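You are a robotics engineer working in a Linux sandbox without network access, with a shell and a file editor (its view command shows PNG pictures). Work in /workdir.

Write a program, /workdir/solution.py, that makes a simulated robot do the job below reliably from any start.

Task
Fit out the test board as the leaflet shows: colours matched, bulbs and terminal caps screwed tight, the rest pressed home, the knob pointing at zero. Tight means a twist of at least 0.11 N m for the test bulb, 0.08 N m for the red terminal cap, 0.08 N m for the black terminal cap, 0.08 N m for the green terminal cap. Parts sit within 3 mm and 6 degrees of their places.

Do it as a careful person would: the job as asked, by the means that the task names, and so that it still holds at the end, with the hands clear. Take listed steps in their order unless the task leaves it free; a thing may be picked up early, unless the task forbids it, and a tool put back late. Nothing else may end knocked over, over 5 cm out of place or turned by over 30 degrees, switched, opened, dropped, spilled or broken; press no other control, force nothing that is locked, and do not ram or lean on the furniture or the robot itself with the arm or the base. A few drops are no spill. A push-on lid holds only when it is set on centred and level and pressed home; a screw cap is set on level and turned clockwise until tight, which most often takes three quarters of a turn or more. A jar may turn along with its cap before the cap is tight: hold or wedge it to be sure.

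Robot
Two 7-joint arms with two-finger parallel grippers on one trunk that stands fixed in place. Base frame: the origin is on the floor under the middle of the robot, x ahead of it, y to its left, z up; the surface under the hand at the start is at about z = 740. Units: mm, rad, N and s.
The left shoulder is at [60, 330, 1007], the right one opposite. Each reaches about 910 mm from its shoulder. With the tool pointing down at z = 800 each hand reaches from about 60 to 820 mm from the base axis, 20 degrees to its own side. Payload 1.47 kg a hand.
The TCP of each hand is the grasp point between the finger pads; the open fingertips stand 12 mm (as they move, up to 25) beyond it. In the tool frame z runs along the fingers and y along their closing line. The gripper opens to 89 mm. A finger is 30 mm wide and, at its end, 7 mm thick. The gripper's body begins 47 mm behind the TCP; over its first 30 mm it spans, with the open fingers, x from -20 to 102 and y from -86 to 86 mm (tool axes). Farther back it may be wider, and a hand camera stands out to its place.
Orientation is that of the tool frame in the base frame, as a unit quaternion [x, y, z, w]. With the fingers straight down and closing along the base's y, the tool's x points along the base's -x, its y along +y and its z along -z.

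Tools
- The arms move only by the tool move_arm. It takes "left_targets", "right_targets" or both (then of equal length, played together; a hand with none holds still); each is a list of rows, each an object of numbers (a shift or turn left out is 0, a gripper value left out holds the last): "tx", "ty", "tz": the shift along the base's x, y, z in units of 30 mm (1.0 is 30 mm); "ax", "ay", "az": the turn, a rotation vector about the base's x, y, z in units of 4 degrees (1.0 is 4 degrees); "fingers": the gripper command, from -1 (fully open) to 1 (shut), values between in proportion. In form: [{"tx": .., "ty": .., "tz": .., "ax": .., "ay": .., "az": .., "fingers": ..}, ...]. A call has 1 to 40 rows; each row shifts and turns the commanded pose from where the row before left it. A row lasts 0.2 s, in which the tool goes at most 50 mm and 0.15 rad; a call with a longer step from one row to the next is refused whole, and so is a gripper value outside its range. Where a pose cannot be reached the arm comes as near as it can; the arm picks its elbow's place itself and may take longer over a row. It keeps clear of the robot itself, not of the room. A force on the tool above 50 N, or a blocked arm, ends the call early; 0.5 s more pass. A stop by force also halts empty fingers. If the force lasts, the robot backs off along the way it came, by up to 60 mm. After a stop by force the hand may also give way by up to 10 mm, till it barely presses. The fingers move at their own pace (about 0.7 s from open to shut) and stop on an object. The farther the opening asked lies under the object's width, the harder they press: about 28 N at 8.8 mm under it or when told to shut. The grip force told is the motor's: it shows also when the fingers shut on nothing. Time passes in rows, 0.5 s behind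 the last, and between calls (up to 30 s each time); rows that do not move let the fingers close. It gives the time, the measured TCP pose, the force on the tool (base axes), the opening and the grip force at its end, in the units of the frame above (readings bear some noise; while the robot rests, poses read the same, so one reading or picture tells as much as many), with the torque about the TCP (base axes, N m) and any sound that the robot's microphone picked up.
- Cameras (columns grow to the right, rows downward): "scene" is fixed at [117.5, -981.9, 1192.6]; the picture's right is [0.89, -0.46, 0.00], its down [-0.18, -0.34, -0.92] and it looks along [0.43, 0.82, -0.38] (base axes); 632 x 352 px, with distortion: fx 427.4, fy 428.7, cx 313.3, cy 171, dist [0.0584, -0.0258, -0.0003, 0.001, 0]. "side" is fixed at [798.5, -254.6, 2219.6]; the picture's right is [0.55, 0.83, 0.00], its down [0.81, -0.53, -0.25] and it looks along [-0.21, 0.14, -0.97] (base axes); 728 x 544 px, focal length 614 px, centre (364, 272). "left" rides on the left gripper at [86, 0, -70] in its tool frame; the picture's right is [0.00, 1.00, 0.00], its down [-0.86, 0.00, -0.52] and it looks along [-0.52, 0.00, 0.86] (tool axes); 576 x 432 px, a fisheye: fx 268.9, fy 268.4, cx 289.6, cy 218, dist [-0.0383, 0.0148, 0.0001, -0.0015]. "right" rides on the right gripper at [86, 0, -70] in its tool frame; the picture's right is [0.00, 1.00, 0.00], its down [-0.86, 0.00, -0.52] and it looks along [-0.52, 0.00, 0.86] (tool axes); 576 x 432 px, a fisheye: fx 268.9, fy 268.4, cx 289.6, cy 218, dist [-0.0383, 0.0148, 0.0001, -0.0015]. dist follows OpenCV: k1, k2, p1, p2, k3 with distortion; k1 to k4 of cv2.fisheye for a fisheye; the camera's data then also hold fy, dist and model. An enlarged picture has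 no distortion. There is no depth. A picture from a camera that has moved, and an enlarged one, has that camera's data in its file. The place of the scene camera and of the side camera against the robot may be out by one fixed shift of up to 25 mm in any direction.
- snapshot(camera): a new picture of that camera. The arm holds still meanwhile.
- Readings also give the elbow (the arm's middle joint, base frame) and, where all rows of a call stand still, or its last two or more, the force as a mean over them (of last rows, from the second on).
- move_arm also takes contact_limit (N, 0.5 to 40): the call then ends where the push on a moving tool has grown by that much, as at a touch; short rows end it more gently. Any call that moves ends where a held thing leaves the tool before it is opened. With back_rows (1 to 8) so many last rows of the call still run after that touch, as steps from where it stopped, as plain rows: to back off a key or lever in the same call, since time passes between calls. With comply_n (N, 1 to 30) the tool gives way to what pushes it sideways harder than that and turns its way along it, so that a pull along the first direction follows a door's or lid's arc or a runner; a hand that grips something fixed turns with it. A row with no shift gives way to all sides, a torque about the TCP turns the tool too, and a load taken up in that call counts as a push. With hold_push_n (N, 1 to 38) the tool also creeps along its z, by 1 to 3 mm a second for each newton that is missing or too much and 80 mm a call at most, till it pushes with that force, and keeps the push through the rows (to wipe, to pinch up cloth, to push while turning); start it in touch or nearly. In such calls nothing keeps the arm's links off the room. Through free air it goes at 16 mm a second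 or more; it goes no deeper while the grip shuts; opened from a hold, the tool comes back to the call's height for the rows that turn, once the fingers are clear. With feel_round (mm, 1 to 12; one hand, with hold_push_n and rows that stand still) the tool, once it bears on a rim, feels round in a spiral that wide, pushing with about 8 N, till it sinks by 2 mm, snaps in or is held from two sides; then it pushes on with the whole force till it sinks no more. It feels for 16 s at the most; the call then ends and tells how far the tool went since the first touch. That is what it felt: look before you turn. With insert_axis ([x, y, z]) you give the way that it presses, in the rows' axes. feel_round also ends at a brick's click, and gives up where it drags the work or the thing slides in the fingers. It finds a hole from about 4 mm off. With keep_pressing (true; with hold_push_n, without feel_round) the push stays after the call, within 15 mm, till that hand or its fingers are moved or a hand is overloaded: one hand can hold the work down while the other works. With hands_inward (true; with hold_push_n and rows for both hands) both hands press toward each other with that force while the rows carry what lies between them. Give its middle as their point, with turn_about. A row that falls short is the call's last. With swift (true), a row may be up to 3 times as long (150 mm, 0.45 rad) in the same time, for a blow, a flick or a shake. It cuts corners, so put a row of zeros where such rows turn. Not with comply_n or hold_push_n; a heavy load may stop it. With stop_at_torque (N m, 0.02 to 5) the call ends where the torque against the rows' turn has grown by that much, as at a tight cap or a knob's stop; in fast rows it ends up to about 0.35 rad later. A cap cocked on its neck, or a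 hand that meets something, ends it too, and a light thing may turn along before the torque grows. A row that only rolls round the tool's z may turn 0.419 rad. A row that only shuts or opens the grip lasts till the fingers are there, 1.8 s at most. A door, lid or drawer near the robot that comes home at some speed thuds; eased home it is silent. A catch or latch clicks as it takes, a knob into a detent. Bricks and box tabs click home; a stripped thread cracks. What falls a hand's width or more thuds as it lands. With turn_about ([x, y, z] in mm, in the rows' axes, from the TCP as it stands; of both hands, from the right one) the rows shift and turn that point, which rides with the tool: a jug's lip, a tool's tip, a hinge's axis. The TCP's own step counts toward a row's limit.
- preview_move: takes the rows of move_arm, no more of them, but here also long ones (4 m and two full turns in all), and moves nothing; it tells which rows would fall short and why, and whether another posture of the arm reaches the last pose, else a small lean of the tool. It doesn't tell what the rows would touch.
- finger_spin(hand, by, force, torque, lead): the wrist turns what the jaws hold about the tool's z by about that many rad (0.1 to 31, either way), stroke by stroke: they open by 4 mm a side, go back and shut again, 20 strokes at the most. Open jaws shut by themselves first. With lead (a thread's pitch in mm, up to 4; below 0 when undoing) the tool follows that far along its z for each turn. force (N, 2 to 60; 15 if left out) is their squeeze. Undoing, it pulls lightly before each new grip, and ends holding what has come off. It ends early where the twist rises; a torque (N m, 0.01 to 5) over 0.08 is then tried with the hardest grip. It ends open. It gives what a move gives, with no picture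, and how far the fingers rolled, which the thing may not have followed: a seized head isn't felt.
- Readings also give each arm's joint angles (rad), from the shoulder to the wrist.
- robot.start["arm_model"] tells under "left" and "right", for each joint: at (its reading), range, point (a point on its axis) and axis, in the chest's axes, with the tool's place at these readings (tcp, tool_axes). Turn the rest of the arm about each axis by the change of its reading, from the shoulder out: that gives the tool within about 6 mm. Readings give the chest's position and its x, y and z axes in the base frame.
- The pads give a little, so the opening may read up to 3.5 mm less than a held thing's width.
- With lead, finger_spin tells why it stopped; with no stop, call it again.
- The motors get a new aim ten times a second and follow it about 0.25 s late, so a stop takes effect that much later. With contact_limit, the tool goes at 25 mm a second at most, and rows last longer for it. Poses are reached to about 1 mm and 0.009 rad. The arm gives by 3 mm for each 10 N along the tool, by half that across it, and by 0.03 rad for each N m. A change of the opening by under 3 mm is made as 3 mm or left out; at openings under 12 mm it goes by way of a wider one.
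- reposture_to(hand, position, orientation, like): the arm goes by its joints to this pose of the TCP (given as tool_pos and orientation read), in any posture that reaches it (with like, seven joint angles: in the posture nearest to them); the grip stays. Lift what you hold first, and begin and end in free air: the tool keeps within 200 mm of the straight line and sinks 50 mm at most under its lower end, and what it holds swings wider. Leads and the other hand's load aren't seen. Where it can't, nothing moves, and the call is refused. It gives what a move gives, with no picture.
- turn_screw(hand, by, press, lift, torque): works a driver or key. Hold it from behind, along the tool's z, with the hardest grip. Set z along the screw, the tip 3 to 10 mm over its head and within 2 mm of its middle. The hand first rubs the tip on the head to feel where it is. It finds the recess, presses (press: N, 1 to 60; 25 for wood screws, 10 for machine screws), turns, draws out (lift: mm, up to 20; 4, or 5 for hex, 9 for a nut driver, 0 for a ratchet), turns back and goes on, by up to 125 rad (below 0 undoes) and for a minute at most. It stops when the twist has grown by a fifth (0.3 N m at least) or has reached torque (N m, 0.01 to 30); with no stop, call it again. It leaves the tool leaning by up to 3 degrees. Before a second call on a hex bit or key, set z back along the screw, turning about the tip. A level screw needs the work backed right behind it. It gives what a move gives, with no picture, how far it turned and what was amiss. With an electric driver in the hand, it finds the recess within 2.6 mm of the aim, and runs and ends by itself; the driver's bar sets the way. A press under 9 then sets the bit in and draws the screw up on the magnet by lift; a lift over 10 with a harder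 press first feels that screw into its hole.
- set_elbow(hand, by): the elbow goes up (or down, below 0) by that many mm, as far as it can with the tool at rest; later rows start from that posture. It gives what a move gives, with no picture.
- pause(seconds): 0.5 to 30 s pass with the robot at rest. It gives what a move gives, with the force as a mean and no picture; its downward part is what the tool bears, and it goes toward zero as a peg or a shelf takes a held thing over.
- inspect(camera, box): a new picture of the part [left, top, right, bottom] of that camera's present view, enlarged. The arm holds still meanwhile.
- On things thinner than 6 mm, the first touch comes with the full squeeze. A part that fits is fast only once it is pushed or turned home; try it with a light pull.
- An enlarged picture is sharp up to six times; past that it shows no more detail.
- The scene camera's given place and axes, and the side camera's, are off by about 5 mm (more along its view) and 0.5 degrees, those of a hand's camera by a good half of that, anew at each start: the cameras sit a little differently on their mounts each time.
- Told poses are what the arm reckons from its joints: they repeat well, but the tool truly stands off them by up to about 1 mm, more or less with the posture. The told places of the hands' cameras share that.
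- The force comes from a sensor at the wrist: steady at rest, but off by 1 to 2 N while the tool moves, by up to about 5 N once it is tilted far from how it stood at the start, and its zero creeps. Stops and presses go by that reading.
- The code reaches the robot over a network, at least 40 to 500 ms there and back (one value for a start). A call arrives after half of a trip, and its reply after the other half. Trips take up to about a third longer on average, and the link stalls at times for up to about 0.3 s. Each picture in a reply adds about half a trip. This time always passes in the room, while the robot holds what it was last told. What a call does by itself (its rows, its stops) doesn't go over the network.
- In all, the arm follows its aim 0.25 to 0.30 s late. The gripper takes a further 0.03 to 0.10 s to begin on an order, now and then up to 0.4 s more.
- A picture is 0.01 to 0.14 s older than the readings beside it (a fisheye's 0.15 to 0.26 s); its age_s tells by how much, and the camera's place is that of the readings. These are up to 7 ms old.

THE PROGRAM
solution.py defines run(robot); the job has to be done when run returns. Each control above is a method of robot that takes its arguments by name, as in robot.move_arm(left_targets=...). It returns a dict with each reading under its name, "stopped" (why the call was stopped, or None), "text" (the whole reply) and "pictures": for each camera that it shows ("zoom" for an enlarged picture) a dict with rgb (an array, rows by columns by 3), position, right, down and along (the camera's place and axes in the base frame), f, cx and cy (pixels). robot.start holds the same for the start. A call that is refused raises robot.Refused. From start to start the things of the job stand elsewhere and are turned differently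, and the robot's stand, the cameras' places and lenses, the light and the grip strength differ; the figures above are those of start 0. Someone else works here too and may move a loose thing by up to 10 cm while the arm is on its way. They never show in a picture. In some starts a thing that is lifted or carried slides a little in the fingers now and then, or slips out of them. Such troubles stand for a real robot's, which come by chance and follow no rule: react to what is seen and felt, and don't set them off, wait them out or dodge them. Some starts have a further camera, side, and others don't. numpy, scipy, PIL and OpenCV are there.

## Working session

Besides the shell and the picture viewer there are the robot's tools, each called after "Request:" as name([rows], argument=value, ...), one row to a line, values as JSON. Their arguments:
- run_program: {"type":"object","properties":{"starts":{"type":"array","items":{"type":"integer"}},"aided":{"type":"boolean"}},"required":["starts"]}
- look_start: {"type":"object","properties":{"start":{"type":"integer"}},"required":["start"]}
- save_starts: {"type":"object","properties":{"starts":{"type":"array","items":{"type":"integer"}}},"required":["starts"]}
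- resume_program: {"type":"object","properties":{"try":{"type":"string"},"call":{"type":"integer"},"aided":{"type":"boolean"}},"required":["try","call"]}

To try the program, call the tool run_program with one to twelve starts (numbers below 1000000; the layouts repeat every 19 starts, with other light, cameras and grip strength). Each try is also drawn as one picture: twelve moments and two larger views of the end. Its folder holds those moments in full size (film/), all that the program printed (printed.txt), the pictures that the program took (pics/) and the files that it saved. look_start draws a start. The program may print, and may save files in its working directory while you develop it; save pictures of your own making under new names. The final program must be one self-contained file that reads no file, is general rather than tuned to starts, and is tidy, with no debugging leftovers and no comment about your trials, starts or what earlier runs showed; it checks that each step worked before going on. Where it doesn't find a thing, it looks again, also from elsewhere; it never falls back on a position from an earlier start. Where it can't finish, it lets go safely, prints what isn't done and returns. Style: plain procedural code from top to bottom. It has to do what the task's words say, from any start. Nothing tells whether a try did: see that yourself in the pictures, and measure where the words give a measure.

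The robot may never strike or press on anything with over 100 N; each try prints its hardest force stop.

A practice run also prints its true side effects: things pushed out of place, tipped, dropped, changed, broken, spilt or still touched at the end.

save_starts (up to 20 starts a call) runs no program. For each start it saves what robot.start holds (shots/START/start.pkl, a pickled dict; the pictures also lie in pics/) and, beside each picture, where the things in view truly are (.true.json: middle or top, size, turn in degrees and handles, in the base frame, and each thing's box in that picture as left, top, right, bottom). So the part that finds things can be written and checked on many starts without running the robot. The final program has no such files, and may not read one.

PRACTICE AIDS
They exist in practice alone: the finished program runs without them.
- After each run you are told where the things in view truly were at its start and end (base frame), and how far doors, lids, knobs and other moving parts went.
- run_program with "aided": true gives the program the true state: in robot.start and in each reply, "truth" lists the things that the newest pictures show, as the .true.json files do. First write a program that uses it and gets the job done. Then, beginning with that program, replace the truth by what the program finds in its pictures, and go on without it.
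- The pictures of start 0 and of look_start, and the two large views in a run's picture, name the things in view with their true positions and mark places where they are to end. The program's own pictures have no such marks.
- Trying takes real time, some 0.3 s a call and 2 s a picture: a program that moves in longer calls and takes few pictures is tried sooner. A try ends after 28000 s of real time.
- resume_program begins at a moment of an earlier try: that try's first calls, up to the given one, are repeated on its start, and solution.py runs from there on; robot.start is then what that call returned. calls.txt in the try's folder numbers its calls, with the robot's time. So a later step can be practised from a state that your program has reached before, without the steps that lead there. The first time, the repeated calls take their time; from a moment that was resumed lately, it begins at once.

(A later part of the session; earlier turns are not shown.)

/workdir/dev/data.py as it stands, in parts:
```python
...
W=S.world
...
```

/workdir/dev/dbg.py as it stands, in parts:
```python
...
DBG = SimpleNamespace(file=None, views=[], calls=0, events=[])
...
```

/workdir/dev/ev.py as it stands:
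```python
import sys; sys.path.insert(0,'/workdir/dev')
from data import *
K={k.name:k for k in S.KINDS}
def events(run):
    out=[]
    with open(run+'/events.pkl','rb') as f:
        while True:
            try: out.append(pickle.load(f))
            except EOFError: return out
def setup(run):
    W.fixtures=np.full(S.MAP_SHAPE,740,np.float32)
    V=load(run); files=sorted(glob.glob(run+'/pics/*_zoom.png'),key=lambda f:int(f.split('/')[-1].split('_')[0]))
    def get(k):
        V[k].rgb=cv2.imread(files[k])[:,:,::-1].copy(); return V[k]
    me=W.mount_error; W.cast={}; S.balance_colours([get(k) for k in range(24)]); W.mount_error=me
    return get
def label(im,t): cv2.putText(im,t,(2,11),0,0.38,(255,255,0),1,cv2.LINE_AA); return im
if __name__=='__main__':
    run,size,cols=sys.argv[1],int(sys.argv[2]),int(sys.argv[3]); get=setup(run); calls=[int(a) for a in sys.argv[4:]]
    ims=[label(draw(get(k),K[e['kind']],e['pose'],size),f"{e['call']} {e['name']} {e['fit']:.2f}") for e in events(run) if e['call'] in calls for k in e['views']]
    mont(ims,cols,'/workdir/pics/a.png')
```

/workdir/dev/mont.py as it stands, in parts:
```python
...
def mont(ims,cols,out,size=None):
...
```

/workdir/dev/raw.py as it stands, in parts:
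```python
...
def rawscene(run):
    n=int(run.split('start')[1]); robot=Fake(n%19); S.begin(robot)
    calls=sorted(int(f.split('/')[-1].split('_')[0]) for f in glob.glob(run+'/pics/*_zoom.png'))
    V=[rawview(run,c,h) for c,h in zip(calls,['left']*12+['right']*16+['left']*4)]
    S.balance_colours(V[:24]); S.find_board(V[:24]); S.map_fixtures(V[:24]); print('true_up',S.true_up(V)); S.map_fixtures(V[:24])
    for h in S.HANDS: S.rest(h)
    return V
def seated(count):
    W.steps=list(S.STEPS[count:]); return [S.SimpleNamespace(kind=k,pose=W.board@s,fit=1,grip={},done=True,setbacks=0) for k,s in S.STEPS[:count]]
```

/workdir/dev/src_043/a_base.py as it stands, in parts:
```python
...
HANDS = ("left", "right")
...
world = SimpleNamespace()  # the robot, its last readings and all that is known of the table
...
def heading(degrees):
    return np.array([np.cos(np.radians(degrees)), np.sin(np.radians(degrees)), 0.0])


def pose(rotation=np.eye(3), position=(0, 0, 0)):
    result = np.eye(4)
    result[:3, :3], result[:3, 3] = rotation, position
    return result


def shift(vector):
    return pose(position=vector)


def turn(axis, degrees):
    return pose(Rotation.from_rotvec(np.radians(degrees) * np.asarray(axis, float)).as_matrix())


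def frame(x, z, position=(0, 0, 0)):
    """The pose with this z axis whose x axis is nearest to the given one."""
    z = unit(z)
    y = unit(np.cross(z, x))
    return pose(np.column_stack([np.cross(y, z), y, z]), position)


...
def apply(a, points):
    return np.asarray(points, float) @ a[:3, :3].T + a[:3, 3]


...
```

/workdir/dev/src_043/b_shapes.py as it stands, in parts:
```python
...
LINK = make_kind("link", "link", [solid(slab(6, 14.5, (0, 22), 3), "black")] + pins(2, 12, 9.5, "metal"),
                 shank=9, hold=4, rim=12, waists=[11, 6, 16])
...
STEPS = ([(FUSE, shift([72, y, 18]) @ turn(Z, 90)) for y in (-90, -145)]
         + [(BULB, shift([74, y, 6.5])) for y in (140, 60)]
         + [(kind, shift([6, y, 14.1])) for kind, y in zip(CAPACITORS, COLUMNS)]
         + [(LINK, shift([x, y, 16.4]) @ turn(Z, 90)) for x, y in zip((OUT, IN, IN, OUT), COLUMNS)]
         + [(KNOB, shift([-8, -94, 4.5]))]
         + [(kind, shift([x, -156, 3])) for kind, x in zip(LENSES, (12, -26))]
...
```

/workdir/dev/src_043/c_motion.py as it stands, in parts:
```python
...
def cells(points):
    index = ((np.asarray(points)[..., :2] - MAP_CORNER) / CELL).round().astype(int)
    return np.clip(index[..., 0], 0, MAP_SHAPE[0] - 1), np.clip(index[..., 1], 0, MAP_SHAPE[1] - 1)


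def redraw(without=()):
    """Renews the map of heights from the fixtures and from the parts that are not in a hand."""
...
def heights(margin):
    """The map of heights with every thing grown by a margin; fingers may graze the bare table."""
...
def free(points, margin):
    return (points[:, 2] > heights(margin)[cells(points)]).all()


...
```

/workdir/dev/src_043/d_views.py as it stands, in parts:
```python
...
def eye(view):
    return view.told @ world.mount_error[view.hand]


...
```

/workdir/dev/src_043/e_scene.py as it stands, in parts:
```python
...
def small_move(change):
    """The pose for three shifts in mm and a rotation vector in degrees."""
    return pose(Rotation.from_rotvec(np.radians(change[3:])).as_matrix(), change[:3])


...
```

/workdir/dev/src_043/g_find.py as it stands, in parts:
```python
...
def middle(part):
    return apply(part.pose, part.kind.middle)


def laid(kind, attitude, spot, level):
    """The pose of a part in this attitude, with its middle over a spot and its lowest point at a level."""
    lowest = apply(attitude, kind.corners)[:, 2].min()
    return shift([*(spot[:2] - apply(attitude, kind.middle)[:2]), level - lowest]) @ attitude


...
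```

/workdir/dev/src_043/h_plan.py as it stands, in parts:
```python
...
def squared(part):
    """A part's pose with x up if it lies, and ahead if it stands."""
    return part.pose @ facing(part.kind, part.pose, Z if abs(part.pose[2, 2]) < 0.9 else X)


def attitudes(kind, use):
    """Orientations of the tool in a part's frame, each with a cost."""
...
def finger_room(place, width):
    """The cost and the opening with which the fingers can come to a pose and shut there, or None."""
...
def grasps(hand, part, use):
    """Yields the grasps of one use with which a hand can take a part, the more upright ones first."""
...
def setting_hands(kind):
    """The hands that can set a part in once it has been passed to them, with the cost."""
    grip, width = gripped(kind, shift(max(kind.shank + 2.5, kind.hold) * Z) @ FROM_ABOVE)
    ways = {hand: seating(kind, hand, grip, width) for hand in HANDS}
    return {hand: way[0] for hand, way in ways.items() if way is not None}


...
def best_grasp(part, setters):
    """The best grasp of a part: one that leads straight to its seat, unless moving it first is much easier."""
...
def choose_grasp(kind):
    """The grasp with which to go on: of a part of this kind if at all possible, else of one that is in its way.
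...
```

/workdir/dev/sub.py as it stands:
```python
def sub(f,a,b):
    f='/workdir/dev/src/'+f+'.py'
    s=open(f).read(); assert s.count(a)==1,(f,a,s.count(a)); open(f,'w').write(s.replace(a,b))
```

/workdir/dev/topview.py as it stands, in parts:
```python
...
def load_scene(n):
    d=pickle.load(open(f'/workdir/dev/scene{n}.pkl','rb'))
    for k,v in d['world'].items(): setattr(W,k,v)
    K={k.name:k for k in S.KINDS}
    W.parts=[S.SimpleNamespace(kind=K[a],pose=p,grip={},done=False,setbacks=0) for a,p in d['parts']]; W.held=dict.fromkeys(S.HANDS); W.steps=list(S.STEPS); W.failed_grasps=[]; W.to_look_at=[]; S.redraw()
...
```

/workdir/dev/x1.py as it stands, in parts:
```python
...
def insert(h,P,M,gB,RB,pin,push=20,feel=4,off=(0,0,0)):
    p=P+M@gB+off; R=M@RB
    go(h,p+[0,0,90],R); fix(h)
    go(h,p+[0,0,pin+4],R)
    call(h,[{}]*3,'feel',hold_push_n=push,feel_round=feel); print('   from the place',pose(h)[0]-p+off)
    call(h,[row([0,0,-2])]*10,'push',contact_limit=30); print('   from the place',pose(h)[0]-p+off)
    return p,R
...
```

View /workdir/pics/a.png

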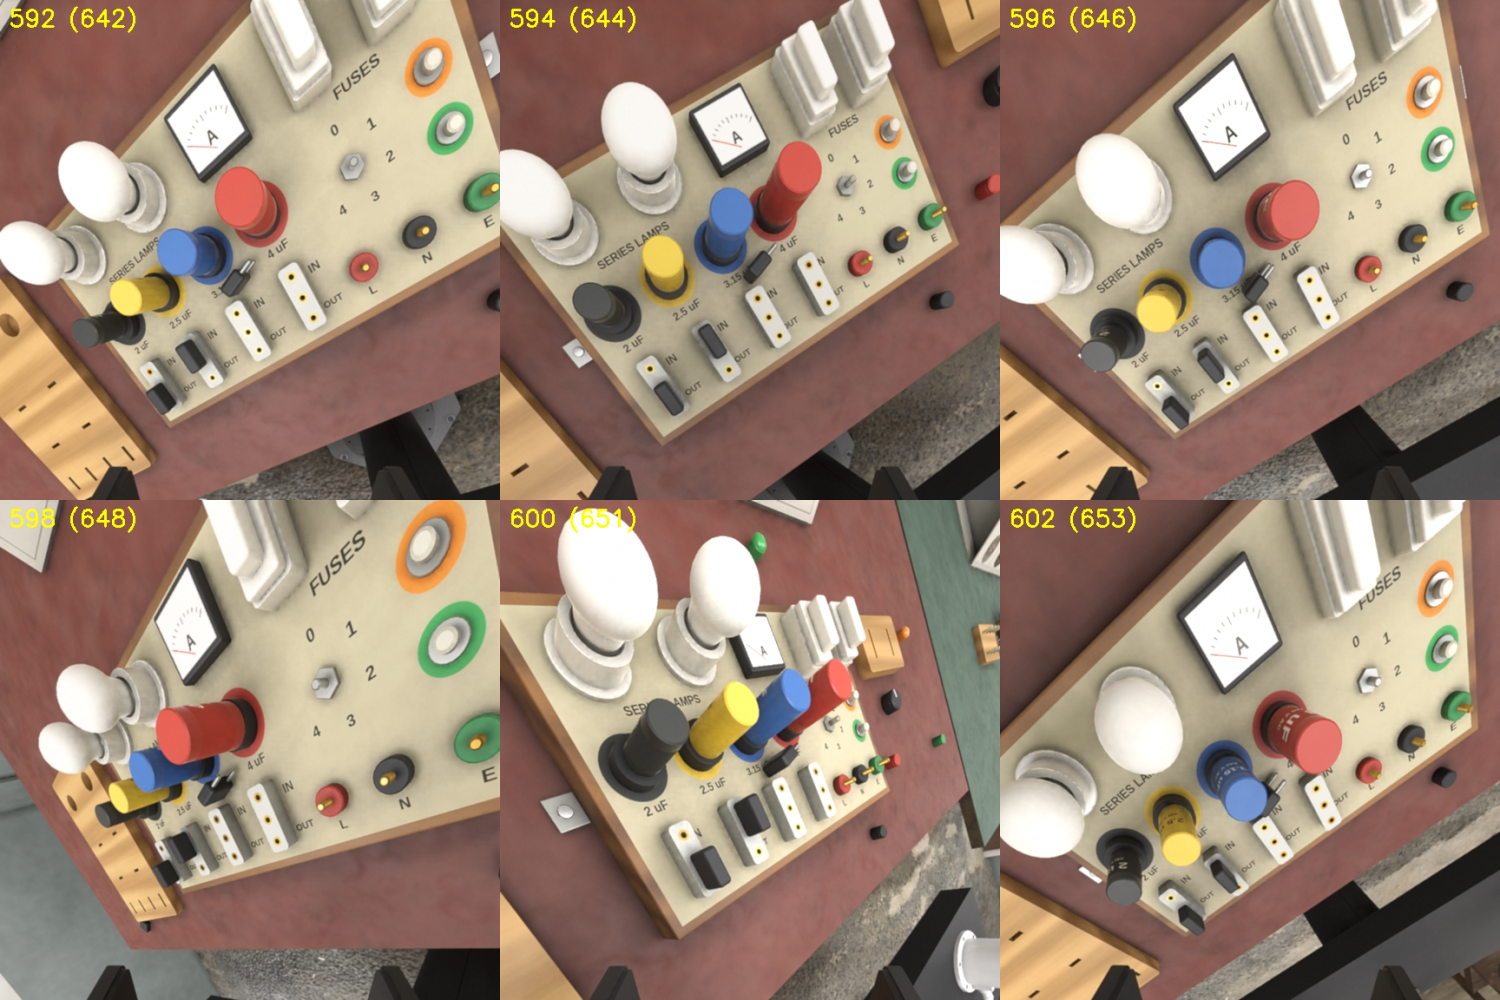

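```bash
cd /workdir && cat dev/src/c_motion.py | sed -n 1,140p; cat > /tmp/t315.py <<'E'
import sys; sys.path.insert(0,'/workdir/dev')
from raw import *
run='runs/043_start315'; V=rawscene(run); S.DBG.file=open('/tmp/l.txt','w')
def short(g):
    if g is None: return 'NONE'
    if g.use=='drag': return 'drag'+str(g.way)
    T=S.squared(g.part)@g.tool
    return f"{g.hand[0]}{g.use}{g.cost:.0f}/t{np.degrees(np.arccos(min(1,-T[2,2]))):.0f}/w{g.width:.0f}/g{g.gap:.0f}"
for count in (10,11):
    W.parts=seated(count); S.redraw()
    P=S.laid(S.LINK,S.frame([0.95,0.32,0],[-0.32,0.95,0]),np.array([549.,12]),W.board[2,3])
    p=S.SimpleNamespace(kind=S.LINK,pose=P,fit=1,grip={},done=False,setbacks=0); W.parts.append(p)
    S.redraw([p]); st=S.setting_hands(S.LINK); print(st)
    for h in S.HANDS:
        for use in ('axial','side','foot','carry'):
            print(h,use,[short(g) for g in S.islice(S.grasps(h,p,use),12)])
    print(short(S.choose_grasp(S.LINK)))
E
OMP_NUM_THREADS=1 python3 /tmp/t315.py
```

```text
# ---------------------------------------------------------------- keeping clear of things

CELL = 2.0
MAP_CORNER = np.array([0.0, -900])
MAP_SHAPE = (620, 900)
ROOMY = 12  # clearance for travelling
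ARM_RADIUS = 70


def cells(points):
    index = ((np.asarray(points)[..., :2] - MAP_CORNER) / CELL).round().astype(int)
    return np.clip(index[..., 0], 0, MAP_SHAPE[0] - 1), np.clip(index[..., 1], 0, MAP_SHAPE[1] - 1)


def redraw(without=()):
    """Renews the map of heights from the fixtures and from the parts that are not in a hand."""
    tops = world.fixtures.copy()
    for part in world.parts:
        if part.pose is not None and not any(part is other for other in without):
            points = apply(part.pose, part.kind.points)
            np.maximum.at(tops, cells(points), points[:, 2])
    world.heights = {0: tops}


def heights(margin):
    """The map of heights with every thing grown by a margin; fingers may graze the bare table."""
    if margin not in world.heights:
        size = 2 * int(margin / CELL) + 1
        kernel = cv2.getStructuringElement(cv2.MORPH_ELLIPSE if margin <= ROOMY else cv2.MORPH_RECT, (size, size))
        grown = cv2.dilate(world.heights[0], kernel)
        world.heights[margin] = grown + margin * ((grown > world.table + 0.5) | (margin >= ROOMY))
    return world.heights[margin]


def free(points, margin):
    return (points[:, 2] > heights(margin)[cells(points)]).all()


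def outline(hand, width=None):
    """Points of a hand and of what it holds, in the tool frame."""
    points = hand_points(round(max(opening(hand), 0) if width is None else width))
    part = world.held[hand]
    return points if part is None else np.vstack([points, apply(part.grip[hand], part.kind.points[::4])])


def arm_points(hand, place, q):
    """Points along the middle of an arm, from its foot to its flange."""
    bends = [SHOULDER[hand] - 260 * Z, SHOULDER[hand], *elbow_and_wrist(hand, q), apply(place, -190 * Z)]
    return np.vstack([np.linspace(a, b, 6) for a, b in zip(bends, bends[1:])])


def fits(hand, place, q, points, margin):
    """Whether hand and arm keep off the table's things and off the arm's own foot."""
    arm, hand_in_base = arm_points(hand, place, q), apply(place, points)
    return (free(hand_in_base, margin) and free(arm[12:], ARM_RADIUS)
            and cdist(hand_in_base[::12], arm[:12]).min() > ARM_RADIUS + 25)


def gap_between_arms(first, second):
    """Each of the two is given as the points of its hand and the points along its arm."""
    return min(cdist(first[0], second[0]).min(), cdist(first[0], second[1]).min() - ARM_RADIUS,
               cdist(first[1], second[0]).min() - ARM_RADIUS, cdist(first[1], second[1]).min() - 2 * ARM_RADIUS)


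def limb(hand, place, q, points):
    return apply(place, points[::12]), arm_points(hand, place, q)


# ---------------------------------------------------------------- moving

def call(name, **arguments):
    try:
        reply = getattr(world.robot, name)(**arguments)
    except world.robot.Refused as refusal:
        log("refused", name, refusal)  #DBG
        raise Setback(f"{name} was refused: {refusal}") from None
    if "left_tool_pos" in reply:
        world.readings = reply
    for line in re.findall(r"heard:(.*)", reply["text"]):
        world.sounds += re.findall(r"[a-z]+", line)
    record(name, arguments, reply)  #DBG
    return reply


def tool(hand):
    return pose(Rotation.from_quat(world.readings[hand + "_orientation"]).as_matrix(),
                world.readings[hand + "_tool_pos"])


def joints(hand):
    return np.array(world.readings[hand + "_joint angles"])


def opening(hand):
    return world.readings[hand + "_width"]


def finger_command(width):
    return float(np.clip(1 - 2 * width / OPEN, -1, 1))


def set_fingers(hand, width):
    call("move_arm", **{hand + "_targets": [{"fingers": finger_command(width)}]})
    return opening(hand)


def between(start, goal, step):
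    """Poses on the straight way to a goal, no more than a step or a row's turn apart."""
    distance, angle = apart(start, goal)
    whole = twist(start, goal)
    return [pose(Rotation.from_rotvec(t * whole).as_matrix() @ start[:3, :3], (1 - t) * start[:3, 3] + t * goal[:3, 3])
            for t in np.linspace(0, 1, int(max(distance / step, angle / 7)) + 2)[1:]]


def follow(hand, way, **options):
    """Moves through the poses and lets the arm settle. Returns why it was stopped, or None."""
    rows = [dict(zip(("tx", "ty", "tz", "ax", "ay", "az"),
                     np.r_[(b[:3, 3] - a[:3, 3]) / 30, np.degrees(twist(a, b)) / 4].tolist()))
            for a, b in zip([tool(hand)] + way, way)] + [{}, {}]
    for first in range(0, len(rows), 40):
        stopped = call("move_arm", **{hand + "_targets": rows[first:first + 40]}, **options)["stopped"]
        if stopped:
            return stopped
    return None


def straight(hand, goal, step=30.0):
    return follow(hand, between(tool(hand), goal, step))


def approach(hand, goal, along, limit=5, slowly=5):
    """Goes to a pose along a direction, the last millimetres slowly, and stops at a touch.

    Returns how far short of the pose it is.
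    """
    distance = (goal - tool(hand))[:3, 3] @ along
    lined_up, near = (shift(-back * along) @ goal for back in (max(distance - 15, slowly), slowly))
    way = between(tool(hand), lined_up, 5) + between(lined_up, near, 5) + between(near, goal, 1.3)
true_up True
{'left': np.float64(0.20073067018536167), 'right': np.float64(0.18011408313056032)}
left axial []
left side []
left foot []
left carry []
right axial []
right side []
right foot []
right carry []
drag[-4.34 24.62  0.  ]
{'left': np.float64(0.18118568990118133), 'right': np.float64(0.1910671928006112)}
left axial []
left side []
left foot []
left carry []
right axial []
right side []
right foot []
right carry []
drag[-4.34 24.62  0.  ]
```

```bash
cd /workdir && cat dev/src/c_motion.py | sed -n 140,300p
```

```text
    way = between(tool(hand), lined_up, 5) + between(lined_up, near, 5) + between(near, goal, 1.3)
    follow(hand, way, contact_limit=limit)
    return (goal - tool(hand))[:3, 3] @ along


def swing(hand, goal, q):
    """Moves by the joints to a pose, in parts if the arm finds no way at once. Returns why it stopped, or None."""
    log("swing", hand, goal[:3, 3], "dq", q - joints(hand))  #DBG
    for parts in (1, 4, 9):
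        stops = [(tool_at(hand, stop), stop) for stop in np.linspace(joints(hand), q, parts + 1)[1:-1]]
        with suppress(Setback):
            for place, like in stops + [(goal, q)]:
                stopped = call("reposture_to", hand=hand, position=place[:3, 3].tolist(), like=like.tolist(),
                               orientation=Rotation.from_matrix(place[:3, :3]).as_quat().tolist())["stopped"]
                if stopped:
                    return stopped
            return None
    return "no way was found"


def passable(hand, way, margin):
    """Whether a hand can pass through these poses and postures while the other holds still.

    With no margin given, only the other arm is in question, as on the way straight up.
    """
    points, other = outline(hand), OTHER[hand]
    still = limb(other, tool(other), joints(other), outline(other))
    least_gap = min(35, gap_between_arms(limb(hand, tool(hand), joints(hand), points), still) - 3)
    return (all(margin is None or fits(hand, place, q, points, margin) for place, q in way)
            and all(gap_between_arms(limb(hand, place, q, points), still) > least_gap for place, q in way))


def can_slide(hand, start, goal, margin):
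    """Whether the straight way is clear; start and goal are a pose and its posture each."""
    way = between(start[0], goal[0], 15)
    return passable(hand, list(zip(way, np.linspace(start[1], goal[1], len(way) + 1)[1:])), margin)


def can_swing(hand, start, goal):
    """Whether the even move of all joints is clear, and keeps so near the line that the arm will take it."""
    count = int((np.abs(goal[1] - start[1]) * [700, 700, 700, 600, 300, 300, 130]).max() / 20) + 3
    way = [(tool_at(hand, q), q) for q in np.linspace(start[1], goal[1], count)]
    track = np.array([place[:3, 3] for place, _ in way])
    return (np.linalg.norm(track - np.linspace(track[0], track[-1], count), axis=1).max() < 160
            and track[:, 2].min() > track[[0, -1], 2].min() - 30 and passable(hand, way, ROOMY))


def raised(hand, stop, level):
    """A pose and its posture lifted to a level, and drawn toward the shoulder if the arm needs that."""
    place, q = stop
    inward = unit((SHOULDER[hand] - place[:3, 3]) * [1, 1, 0])
    for back in (0, 30, 70, 120) if level > place[2, 3] + 5 else ():
        lifted = shift((level - place[2, 3]) * Z + back * inward) @ place
        lifted_q = posture(hand, lifted, q)
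        if lifted_q is not None:
            return lifted, lifted_q
    return stop


def detours(hand, start, goal):
    """Yields lists of stops between two others: none, one midway on the line or by the joints, one by the shoulder."""
    yield []
    q = (start[1] + goal[1]) / 2
    on_line = pose(tool_at(hand, q)[:3, :3], (start[0][:3, 3] + goal[0][:3, 3]) / 2)
    for place, near in ((on_line, q), (beside_shoulder(hand, 35), None), (beside_shoulder(hand, 0), None)):
        if posture(hand, place, near) is not None:
            yield [(place, posture(hand, place, near))]
    yield [(tool_at(hand, q), q)]


def next_leg(hand, goal):
    """The first leg of a clear way to a goal: the pose, and the posture if it is to go by the joints.

    Short ways go straight. Others go up, across by the joints, perhaps by way of a further stop, and down.
    """
    here, ideal = (tool(hand), joints(hand)), posture(hand, tool(hand), joints(hand))
    end = goal, posture(hand, goal, here[1])
    short = (end[1] is not None and apart(here[0], goal)[1] < 30 and np.linalg.norm((goal - here[0])[:2, 3]) < 260
             and can_slide(hand, here, end, ROOMY if np.linalg.norm((goal - here[0])[:2, 3]) > 40 else 2))
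    if short and (ideal is None or np.abs(ideal - here[1]).max() < 0.7 or not free(apply(here[0], outline(hand)), 40)):
        return goal, None
    end = goal, posture(hand, goal)
    ways = []
    for rise in (0, 150, 200, 250, 300) if end[1] is not None else ():
        up, over = (raised(hand, stop, world.table + rise) for stop in (here, end))
        ways += [(number, rise, up, stops + [over]) for number, stops in enumerate(detours(hand, up, over))]
    for _, _, up, stops in sorted(ways, key=lambda way: way[:2]):
        if (all(can_swing(hand, a, b) for a, b in zip([up] + stops, stops))
                and can_slide(hand, stops[-1], end, 2) and can_slide(hand, here, up, None)):
            return stops[0] if up is here else (up[0], None)
    return (goal, None) if short else None


def way_out(hand):
    """A straight leg toward its own side for a hand that is hemmed in, or None."""
    here = tool(hand), joints(hand)
    for aside, rise, back in product((150, 60, 0), (40, 0), (0, 60)):
        goal = shift([-back, SIDE[hand] * aside, rise]) @ here[0]
        q = posture(hand, goal, here[1])
        if aside + rise + back and q is not None and can_slide(hand, here, (goal, q), 2):
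            return goal, None
    return None


def clear_leg(hand, goal):
    """The next leg toward a goal. Where there is none, the hands first go back to where they rest."""
    if goal is REST[hand]:
        return next_leg(hand, goal) or way_out(hand)
    leg = next_leg(hand, goal)
    for idle in (OTHER[hand], hand, OTHER[hand]):
        if leg is None and (idle == hand or world.held[idle] is None) and not resting(idle):
            with suppress(Setback):
                rest(idle)
            leg = next_leg(hand, goal)
    return leg


def travel(hand, goal, width=None):
    """Takes a hand through free air to a goal."""
    if width is not None and abs(opening(hand) - width) > 2:
        set_fingers(hand, width)
    misses = 0
    for _ in range(8):
        leg = clear_leg(hand, goal)
        if leg is None:
            raise Setback("there is no clear way for the " + hand + " hand")
        if straight(hand, leg[0]) if leg[1] is None else swing(hand, *leg):
            raise Setback("the " + hand + " hand was stopped on its way")
        if close(tool(hand), goal, 3, 1.5):
            return
        misses += not close(tool(hand), leg[0], 3, 1.5)
        if misses > 1:
            break
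    raise Setback("the " + hand + " hand did not get there")


def beside_shoulder(hand, bearing):
    outward = heading(SIDE[hand] * bearing)
    return frame(outward, -Z, SHOULDER[hand] + 370 * outward)


REST = {hand: beside_shoulder(hand, 35) for hand in HANDS}
RESTING_LIMB = {hand: limb(hand, REST[hand], posture(hand, REST[hand]), hand_points(round(OPEN))) for hand in HANDS}


def resting(hand):
    return apart(tool(hand), REST[hand])[0] < 20


def rest(hand):
    if not resting(hand):
        travel(hand, REST[hand])
```

```bash
cd /workdir && cat > /tmp/mc.py <<'E'
import sys; sys.path.insert(0,'/workdir/dev')
from topview import *
import time, collections
X,Y,Z=S.X,S.Y,S.Z; t=S.turn
def seated(count):
    W.steps=list(S.STEPS[count:]); return [S.SimpleNamespace(kind=k,pose=W.board@s,fit=1,grip={},done=True,setbacks=0) for k,s in S.STEPS[:count]]
cases=[(10,'flat',t(Y,90)),(10,'narrow',t(X,90)),(10,'top',t(X,180)),(6,'lying',t(Y,90)),(12,'up',t(Y,0)),(12,'side',t(Y,90)),(14,'side',t(Y,90)),(14,'top',t(Y,180)),(17,'side',t(Y,90)),(17,'up',t(Y,0)),(1,'lying',t(Y,108)),(3,'lying',t(Y,79))]
n=int(sys.argv[1]); load_scene(n); N=int(sys.argv[2]); res=[]
for ci in map(int,sys.argv[3:]):
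    k,name,att=cases[ci]; rng=np.random.default_rng(ci)
    kind,seat=S.STEPS[k]; C=collections.Counter(); t0=time.time(); bad=[]
    while sum(C.values())<N:
        W.parts=seated(k); S.redraw(); W.failed_grasps=[]
        xy=seat[:2,3]+rng.normal(0,45,2)
        if abs(xy[0])>105 or abs(xy[1])>175: continue
        P=S.laid(kind,t(Z,rng.uniform(0,360))@att,S.apply(W.board,np.r_[xy,0]),W.board[2,3])
        if not S.free(S.apply(P,kind.points)+0.3*Z,0): continue
        c=S.apply(P,kind.middle); P=S.shift(c)@S.small_move(rng.normal(0,[0.7,0.7,0.7,2,2,2]))@S.shift(-c)@P
        p=S.SimpleNamespace(kind=kind,pose=P,fit=1,grip={},done=False,setbacks=0); W.parts.append(p); S.redraw()
        g=S.choose_grasp(kind); u='NONE' if g is None else g.use+('+' if getattr(g,'cost',0)>100 else '')+('~' if getattr(g,'askew',np.eye(4)).trace()<3.99 else ''); C[u]+=1
        if u in('NONE',): bad.append(xy.round().astype(int).tolist())
    print(kind.name,name,round(time.time()-t0),dict(C),bad,flush=True)
E
export OMP_NUM_THREADS=1; (timeout 560 python3 /tmp/mc.py 11 20 0 2 4 6 8 10 > /tmp/a.txt 2>&1 & timeout 560 python3 /tmp/mc.py 11 20 1 3 5 7 9 11 > /tmp/b.txt 2>&1; wait); cat /tmp/a.txt /tmp/b.txt
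```

```text
link flat 13 {'side': 2, 'drag': 6, 'NONE': 7, 'carry': 5} [[-22, 15], [-25, 13], [-36, -50], [-22, 67], [-38, -108], [-32, 69], [-25, 10]]
link top 39 {'carry+': 10, 'drag': 6, 'NONE': 2, 'foot': 2} [[-19, -15], [-26, 14]]
knob up 20 {'axial': 16, 'carry': 4} []
green lens side 36 {'drag': 11, 'carry': 8, 'side': 1} []
green terminal cap side 26 {'carry': 12, 'side': 4, 'drag': 4} []
fuse lying 10 {'carry': 12, 'side': 7, 'NONE': 1} [[12, -125]]
link narrow 26 {'carry+': 12, 'NONE': 1, 'drag': 7} [[-29, 13]]
blue capacitor lying 24 {'side': 8, 'carry': 10, 'drag': 2} []
knob side 12 {'side': 11, 'carry': 8, 'drag': 1} []
green lens top 14 {'foot': 16, 'carry': 2, 'drag': 2} []
green terminal cap up 239 {'axial': 6, 'drag': 5, 'carry': 9} []
bulb lying 52 {'carry': 20} []
```

```bash
cd /workdir && cat > /tmp/mc2.py <<'E'
exec(open('/tmp/mc.py').read().split('n=int(sys.argv[1])')[0])
load_scene(11); ims=[]
for ci in (0,):
    k,name,att=cases[ci]; rng=np.random.default_rng(ci); kind,seat=S.STEPS[k]; cnt=0
    while cnt<20:
        W.parts=seated(k); S.redraw(); W.failed_grasps=[]
        xy=seat[:2,3]+rng.normal(0,45,2)
        if abs(xy[0])>105 or abs(xy[1])>175: continue
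        P=S.laid(kind,t(Z,rng.uniform(0,360))@att,S.apply(W.board,np.r_[xy,0]),W.board[2,3])
        if not S.free(S.apply(P,kind.points)+0.3*Z,0): continue
        c=S.apply(P,kind.middle); P=S.shift(c)@S.small_move(rng.normal(0,[0.7,0.7,0.7,2,2,2]))@S.shift(-c)@P
        p=S.SimpleNamespace(kind=kind,pose=P,fit=1,grip={},done=False,setbacks=0); W.parts.append(p); S.redraw(); cnt+=1
        i,j=S.cells(c); H=W.heights[0][i-40:i+40,j-40:j+40]-W.board[2,3]
        g=S.choose_grasp(kind)
        im=cv2.resize(cv2.applyColorMap(np.uint8(np.clip(H*6+30,0,255)),cv2.COLORMAP_JET)[::-1,::-1,::-1].copy(),(240,240),interpolation=cv2.INTER_NEAREST)
        cv2.putText(im,('NONE' if g is None else g.use+(str(g.way[:2].round()) if g.use=='drag' else ''))+' %.1f'%(S.apply(P,kind.points)[:,2].min()-W.board[2,3]),(3,14),0,0.5,(255,255,255),1); ims.append(im)
mont(ims,5,'pics/a.png')
E
OMP_NUM_THREADS=1 python3 /tmp/mc2.py
```

```text
(no output)
```

View /workdir/pics/a.png

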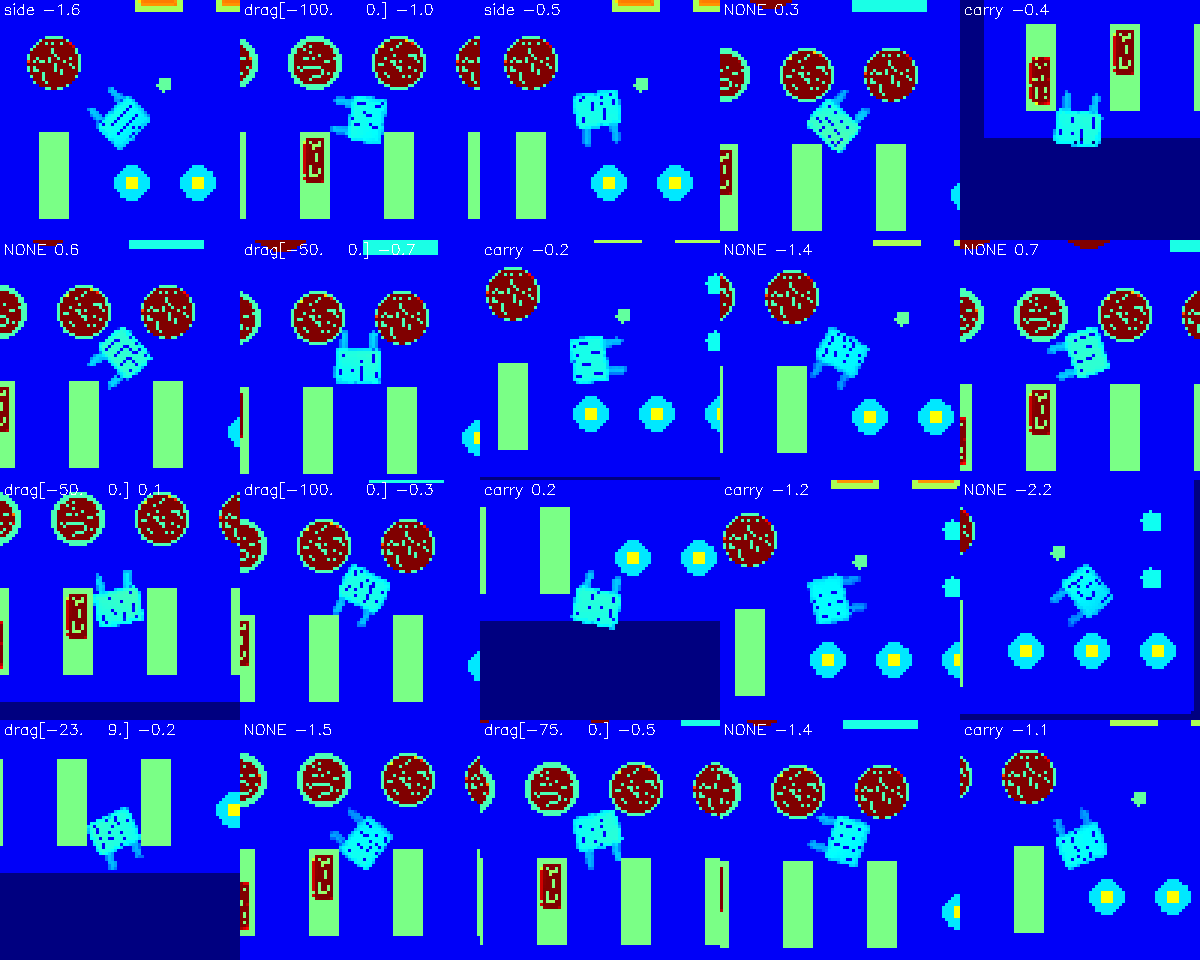

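```bash
cd /workdir/dev && python3 - <<'E'
from sub import sub
sub('h_plan','''# it, ready to pass it on) or "carry" (anyhow, only to lay it elsewhere). A grip is a part's pose in the tool frame.
''','''# it, ready to pass it on), "carry" (only to lay it elsewhere) or "rough" (the same, but askew, so that it is not
# known how the part comes to sit). A grip is a part's pose in the tool frame.
''')
sub('h_plan','''def attitudes(kind, use):
    """Orientations of the tool in a part's frame, each with a cost."""
''','''def attitudes(kind, use, own):
    """Orientations of the tool in the frame of a part with this pose, each with a cost."""
    if use == "rough":
        return [(0, pose(own[:3, :3].T) @ frame(heading(yaw), -Z) @ turn(X, skew) @ turn(Y, tilt))
                for yaw, skew, tilt in product(range(0, 360, 12), (0, -15, 15), range(-45, 46, 15))]
''')
sub('h_plan','attitudes(part.kind, use):','attitudes(part.kind, use, own):')
sub('h_plan','''    centred = use == "side" or kind is LINK and abs(attitude[2, 1]) > 0.9  # a pad must bear on both pins or on none
    spots = product(enumerate(levels), (0,) if centred else (0, -7, 7, -11.5, 11.5), (9, 6.5, 4.4, 3))
''','''    centred = use == "side" or kind is LINK and abs(attitude[2, 1]) > 0.9  # a pad must bear on both pins or on none
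    depths = (9, 6.5, 4.4, 3) + (0, -3, -6) * (use == "rough")
    spots = product(enumerate(levels), (0,) if centred else (0, -7, 7, -11.5, 11.5), depths)
''')
sub('h_plan','''    return sorted(((2 * k + abs(across) / 3 + 12 / depth, shift(height * Z) @ attitude @ shift([across, 0, depth]))
                   for (k, height), across, depth in spots), key=lambda foothold: foothold[0])
''','''    return sorted(((2 * k + abs(across) / 3 + max(12 / max(depth, 3), 7 - depth),
                    shift(height * Z) @ attitude @ shift([across, 0, depth]))
                   for (k, height), across, depth in spots), key=lambda foothold: foothold[0])
''')
sub('h_plan','''def pressing(spot''','''def rough_grasp(part):
    """The best grasp of a part that is hemmed in, taking it as narrowly as may be; or None."""
    options = [grasp for hand in HANDS for grasp in islice(grasps(hand, part, "rough"), 40)]
    return min(options, key=lambda grasp: grasp.cost + 2 * grasp.width, default=None)


def pressing(spot''')
sub('h_plan','''    core, on_table = 0.8 * points + 0.2 * middle(part), footprint''','''    core, on_table = 0.8 * points + 0.2 * middle(part) + 2 * Z, footprint''')
sub('h_plan','free(points + way + Z, 0)','free(points + way + 3 * Z, 0)')
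sub('h_plan','''    world.failed_grasps.clear()
''','''    for part in wanted:
        redraw([part])
        grasp = rough_grasp(part) if misses(part) < 3 else None
        if grasp is not None:
            return grasp
    world.failed_grasps.clear()
''')
sub('h_plan','''        missed = sum(np.linalg.norm(failed[:3, 3] - middle(part)) < 60 for failed in world.failed_grasps)
        options.append(best_grasp(part, setters) if missed < 3 else None)
''','''        options.append(best_grasp(part, setters) if misses(part) < 3 else None)
''')
sub('h_plan','''def choose_grasp(kind):''','''def misses(part):
    return sum(np.linalg.norm(failed[:3, 3] - middle(part)) < 60 for failed in world.failed_grasps)


def choose_grasp(kind):''')
E
cd /workdir; grep -n "^def pose" -A6 dev/src/a_base.py; python3 dev/build.py; export OMP_NUM_THREADS=1; (timeout 560 python3 /tmp/mc.py 11 20 0 2 4 6 8 10 > /tmp/a.txt 2>&1 & timeout 560 python3 /tmp/mc.py 11 20 1 3 5 7 9 11 > /tmp/b.txt 2>&1; wait); cat /tmp/a.txt /tmp/b.txt
```

```text
46:def pose(rotation=np.eye(3), position=(0, 0, 0)):
47-    result = np.eye(4)
48-    result[:3, :3], result[:3, 3] = rotation, position
49-    return result
50-
51-
52-def shift(vector):
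2430 lines
link flat 162 {'side': 2, 'drag': 5, 'rough': 5, 'carry': 5, 'NONE': 3} [[-25, 13], [-22, 67], [-32, 69]]
link top 81 {'carry+': 10, 'rough': 8, 'foot': 2} []
knob up 20 {'axial': 16, 'carry': 4} []
green lens side 50 {'rough': 9, 'drag': 2, 'carry': 8, 'side': 1} []
green terminal cap side 36 {'carry': 12, 'side': 4, 'rough': 4} []
fuse lying 11 {'carry': 12, 'side': 7, 'rough': 1} []
link narrow 47 {'carry+': 12, 'rough': 8} []
blue capacitor lying 30 {'side': 8, 'carry': 10, 'rough': 2} []
knob side 14 {'side': 11, 'carry': 8, 'rough': 1} []
green lens top 21 {'foot': 16, 'carry': 2, 'rough': 2} []
green terminal cap up 238 {'axial': 6, 'rough': 5, 'carry': 9} []
bulb lying 51 {'carry': 20} []
```

```bash
cd /workdir && cat > /tmp/mc3.py <<'E'
exec(open('/tmp/mc.py').read().split('n=int(sys.argv[1])')[0])
load_scene(11); ims=[]
for ci in (0,):
    k,name,att=cases[ci]; rng=np.random.default_rng(ci); kind,seat=S.STEPS[k]; cnt=0
    while cnt<20:
        W.parts=seated(k); S.redraw(); W.failed_grasps=[]
        xy=seat[:2,3]+rng.normal(0,45,2)
        if abs(xy[0])>105 or abs(xy[1])>175: continue
        P=S.laid(kind,t(Z,rng.uniform(0,360))@att,S.apply(W.board,np.r_[xy,0]),W.board[2,3])
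        if not S.free(S.apply(P,kind.points)+0.3*Z,0): continue
        c=S.apply(P,kind.middle); P=S.shift(c)@S.small_move(rng.normal(0,[0.7,0.7,0.7,2,2,2]))@S.shift(-c)@P
        p=S.SimpleNamespace(kind=kind,pose=P,fit=1,grip={},done=False,setbacks=0); W.parts.append(p); S.redraw([p]); cnt+=1
        if xy.round().astype(int).tolist() not in [[-25, 13], [-22, 67], [-32, 69]]: continue
        points=S.apply(P,kind.points); crest = points[points[:, 2] > points[:, 2].max() - 1].mean(0)
        print(xy,'crest',crest-c,'press',sum(bool(S.finger_room(pl,0)) for pl in S.pressing(crest)))
        for f in (0.8,0.65):
          core=f*points+(1-f)*c+2*Z
          for d in (12,25,50,100):
            print(f,d,[(b,int(S.free(points+d*S.heading(b)+3*Z,0))) for b in range(0,360,10) if all(S.free(core+s*d*S.heading(b),0) for s in (.25,.5,.75,1))])
E
OMP_NUM_THREADS=1 python3 /tmp/mc3.py
```

```text
[-25.24  12.99] crest [ 3.98 -3.98  6.82] press 4
0.8 12 [(140, 0), (150, 0), (200, 0), (210, 1), (220, 0), (230, 1), (240, 1), (250, 1), (260, 1), (270, 0), (280, 0), (290, 0), (300, 0), (310, 0), (320, 0), (330, 0), (340, 0), (350, 0)]
0.8 25 []
0.8 50 []
0.8 100 []
0.65 12 [(0, 0), (10, 0), (70, 0), (80, 0), (90, 0), (100, 0), (140, 0), (150, 0), (160, 0), (180, 0), (190, 0), (200, 0), (210, 1), (220, 0), (230, 1), (240, 1), (250, 1), (260, 1), (270, 0), (280, 0), (290, 0), (300, 0), (310, 0), (320, 0), (330, 0), (340, 0), (350, 0)]
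0.65 25 [(180, 0), (190, 0), (200, 0)]
0.65 50 [(180, 0), (190, 0)]
0.65 100 [(180, 1)]
[-22.33  67.15] crest [ 3.06 -5.81  6.73] press 3
0.8 12 [(90, 0), (100, 0), (110, 0), (120, 0), (160, 0), (170, 0), (180, 1), (190, 0), (200, 0), (210, 0), (220, 0), (230, 1), (240, 0), (250, 0), (260, 0)]
0.8 25 [(190, 0)]
0.8 50 []
0.8 100 []
0.65 12 [(80, 0), (90, 0), (100, 0), (110, 0), (120, 0), (130, 0), (150, 0), (160, 0), (170, 0), (180, 1), (190, 0), (200, 0), (210, 0), (220, 0), (230, 1), (240, 0), (250, 0), (260, 0), (270, 0), (340, 0), (350, 0)]
0.65 25 [(100, 0), (180, 0), (190, 0), (250, 0), (260, 0)]
0.65 50 [(100, 1), (180, 0)]
0.65 100 [(180, 1)]
[-32.27  69.2 ] crest [-6.49 -4.05  5.28] press 29
0.8 12 [(0, 1), (10, 0), (20, 0), (60, 0), (200, 0), (280, 0), (290, 0), (300, 1), (310, 1), (320, 1), (330, 1), (340, 1), (350, 1)]
0.8 25 []
0.8 50 []
0.8 100 []
0.65 12 [(0, 1), (10, 0), (20, 0), (30, 0), (40, 0), (50, 0), (60, 0), (70, 0), (180, 0), (190, 0), (200, 0), (210, 0), (220, 0), (250, 0), (260, 0), (270, 0), (280, 0), (290, 0), (300, 1), (310, 1), (320, 1), (330, 1), (340, 1), (350, 1)]
0.65 25 [(180, 0), (190, 0), (200, 0), (290, 0), (300, 0), (350, 0)]
0.65 50 [(180, 0), (190, 0)]
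0.65 100 [(180, 1), (190, 1)]
```

```bash
cd /workdir && OMP_NUM_THREADS=1 python3 dev/ev.py runs/043_start320 300 5 465 472 478 481 493 508 516; grep -E "maybe.*link.*\[2[789]" runs/043_start320/log.txt | head -12 | cut -c1-170
```

```text
[70 111]     maybe  link [291.12 306.44 743.33] axis [-0.71 -0.7  -0.06] score 642.65 0.79 1.00 fit 1.21 pl 0.42 merit 0.51
[70 111]     maybe  link [282.49 298.08 745.53] axis [ 0.71  0.71 -0.  ] score 549.95 0.66 1.00 fit 0.58 pl 1.00 merit 0.53
[70 111]     maybe  link [287.3  308.09 745.69] axis [ 0.13 -0.99 -0.  ] score 445.50 0.55 1.00 fit 0.34 pl 1.00 merit 0.28
[70 111]     maybe  link [291.39 300.96 745.66] axis [-0.62  0.79 -0.  ] score 440.16 0.53 1.00 fit 0.38 pl 1.00 merit 0.31
```

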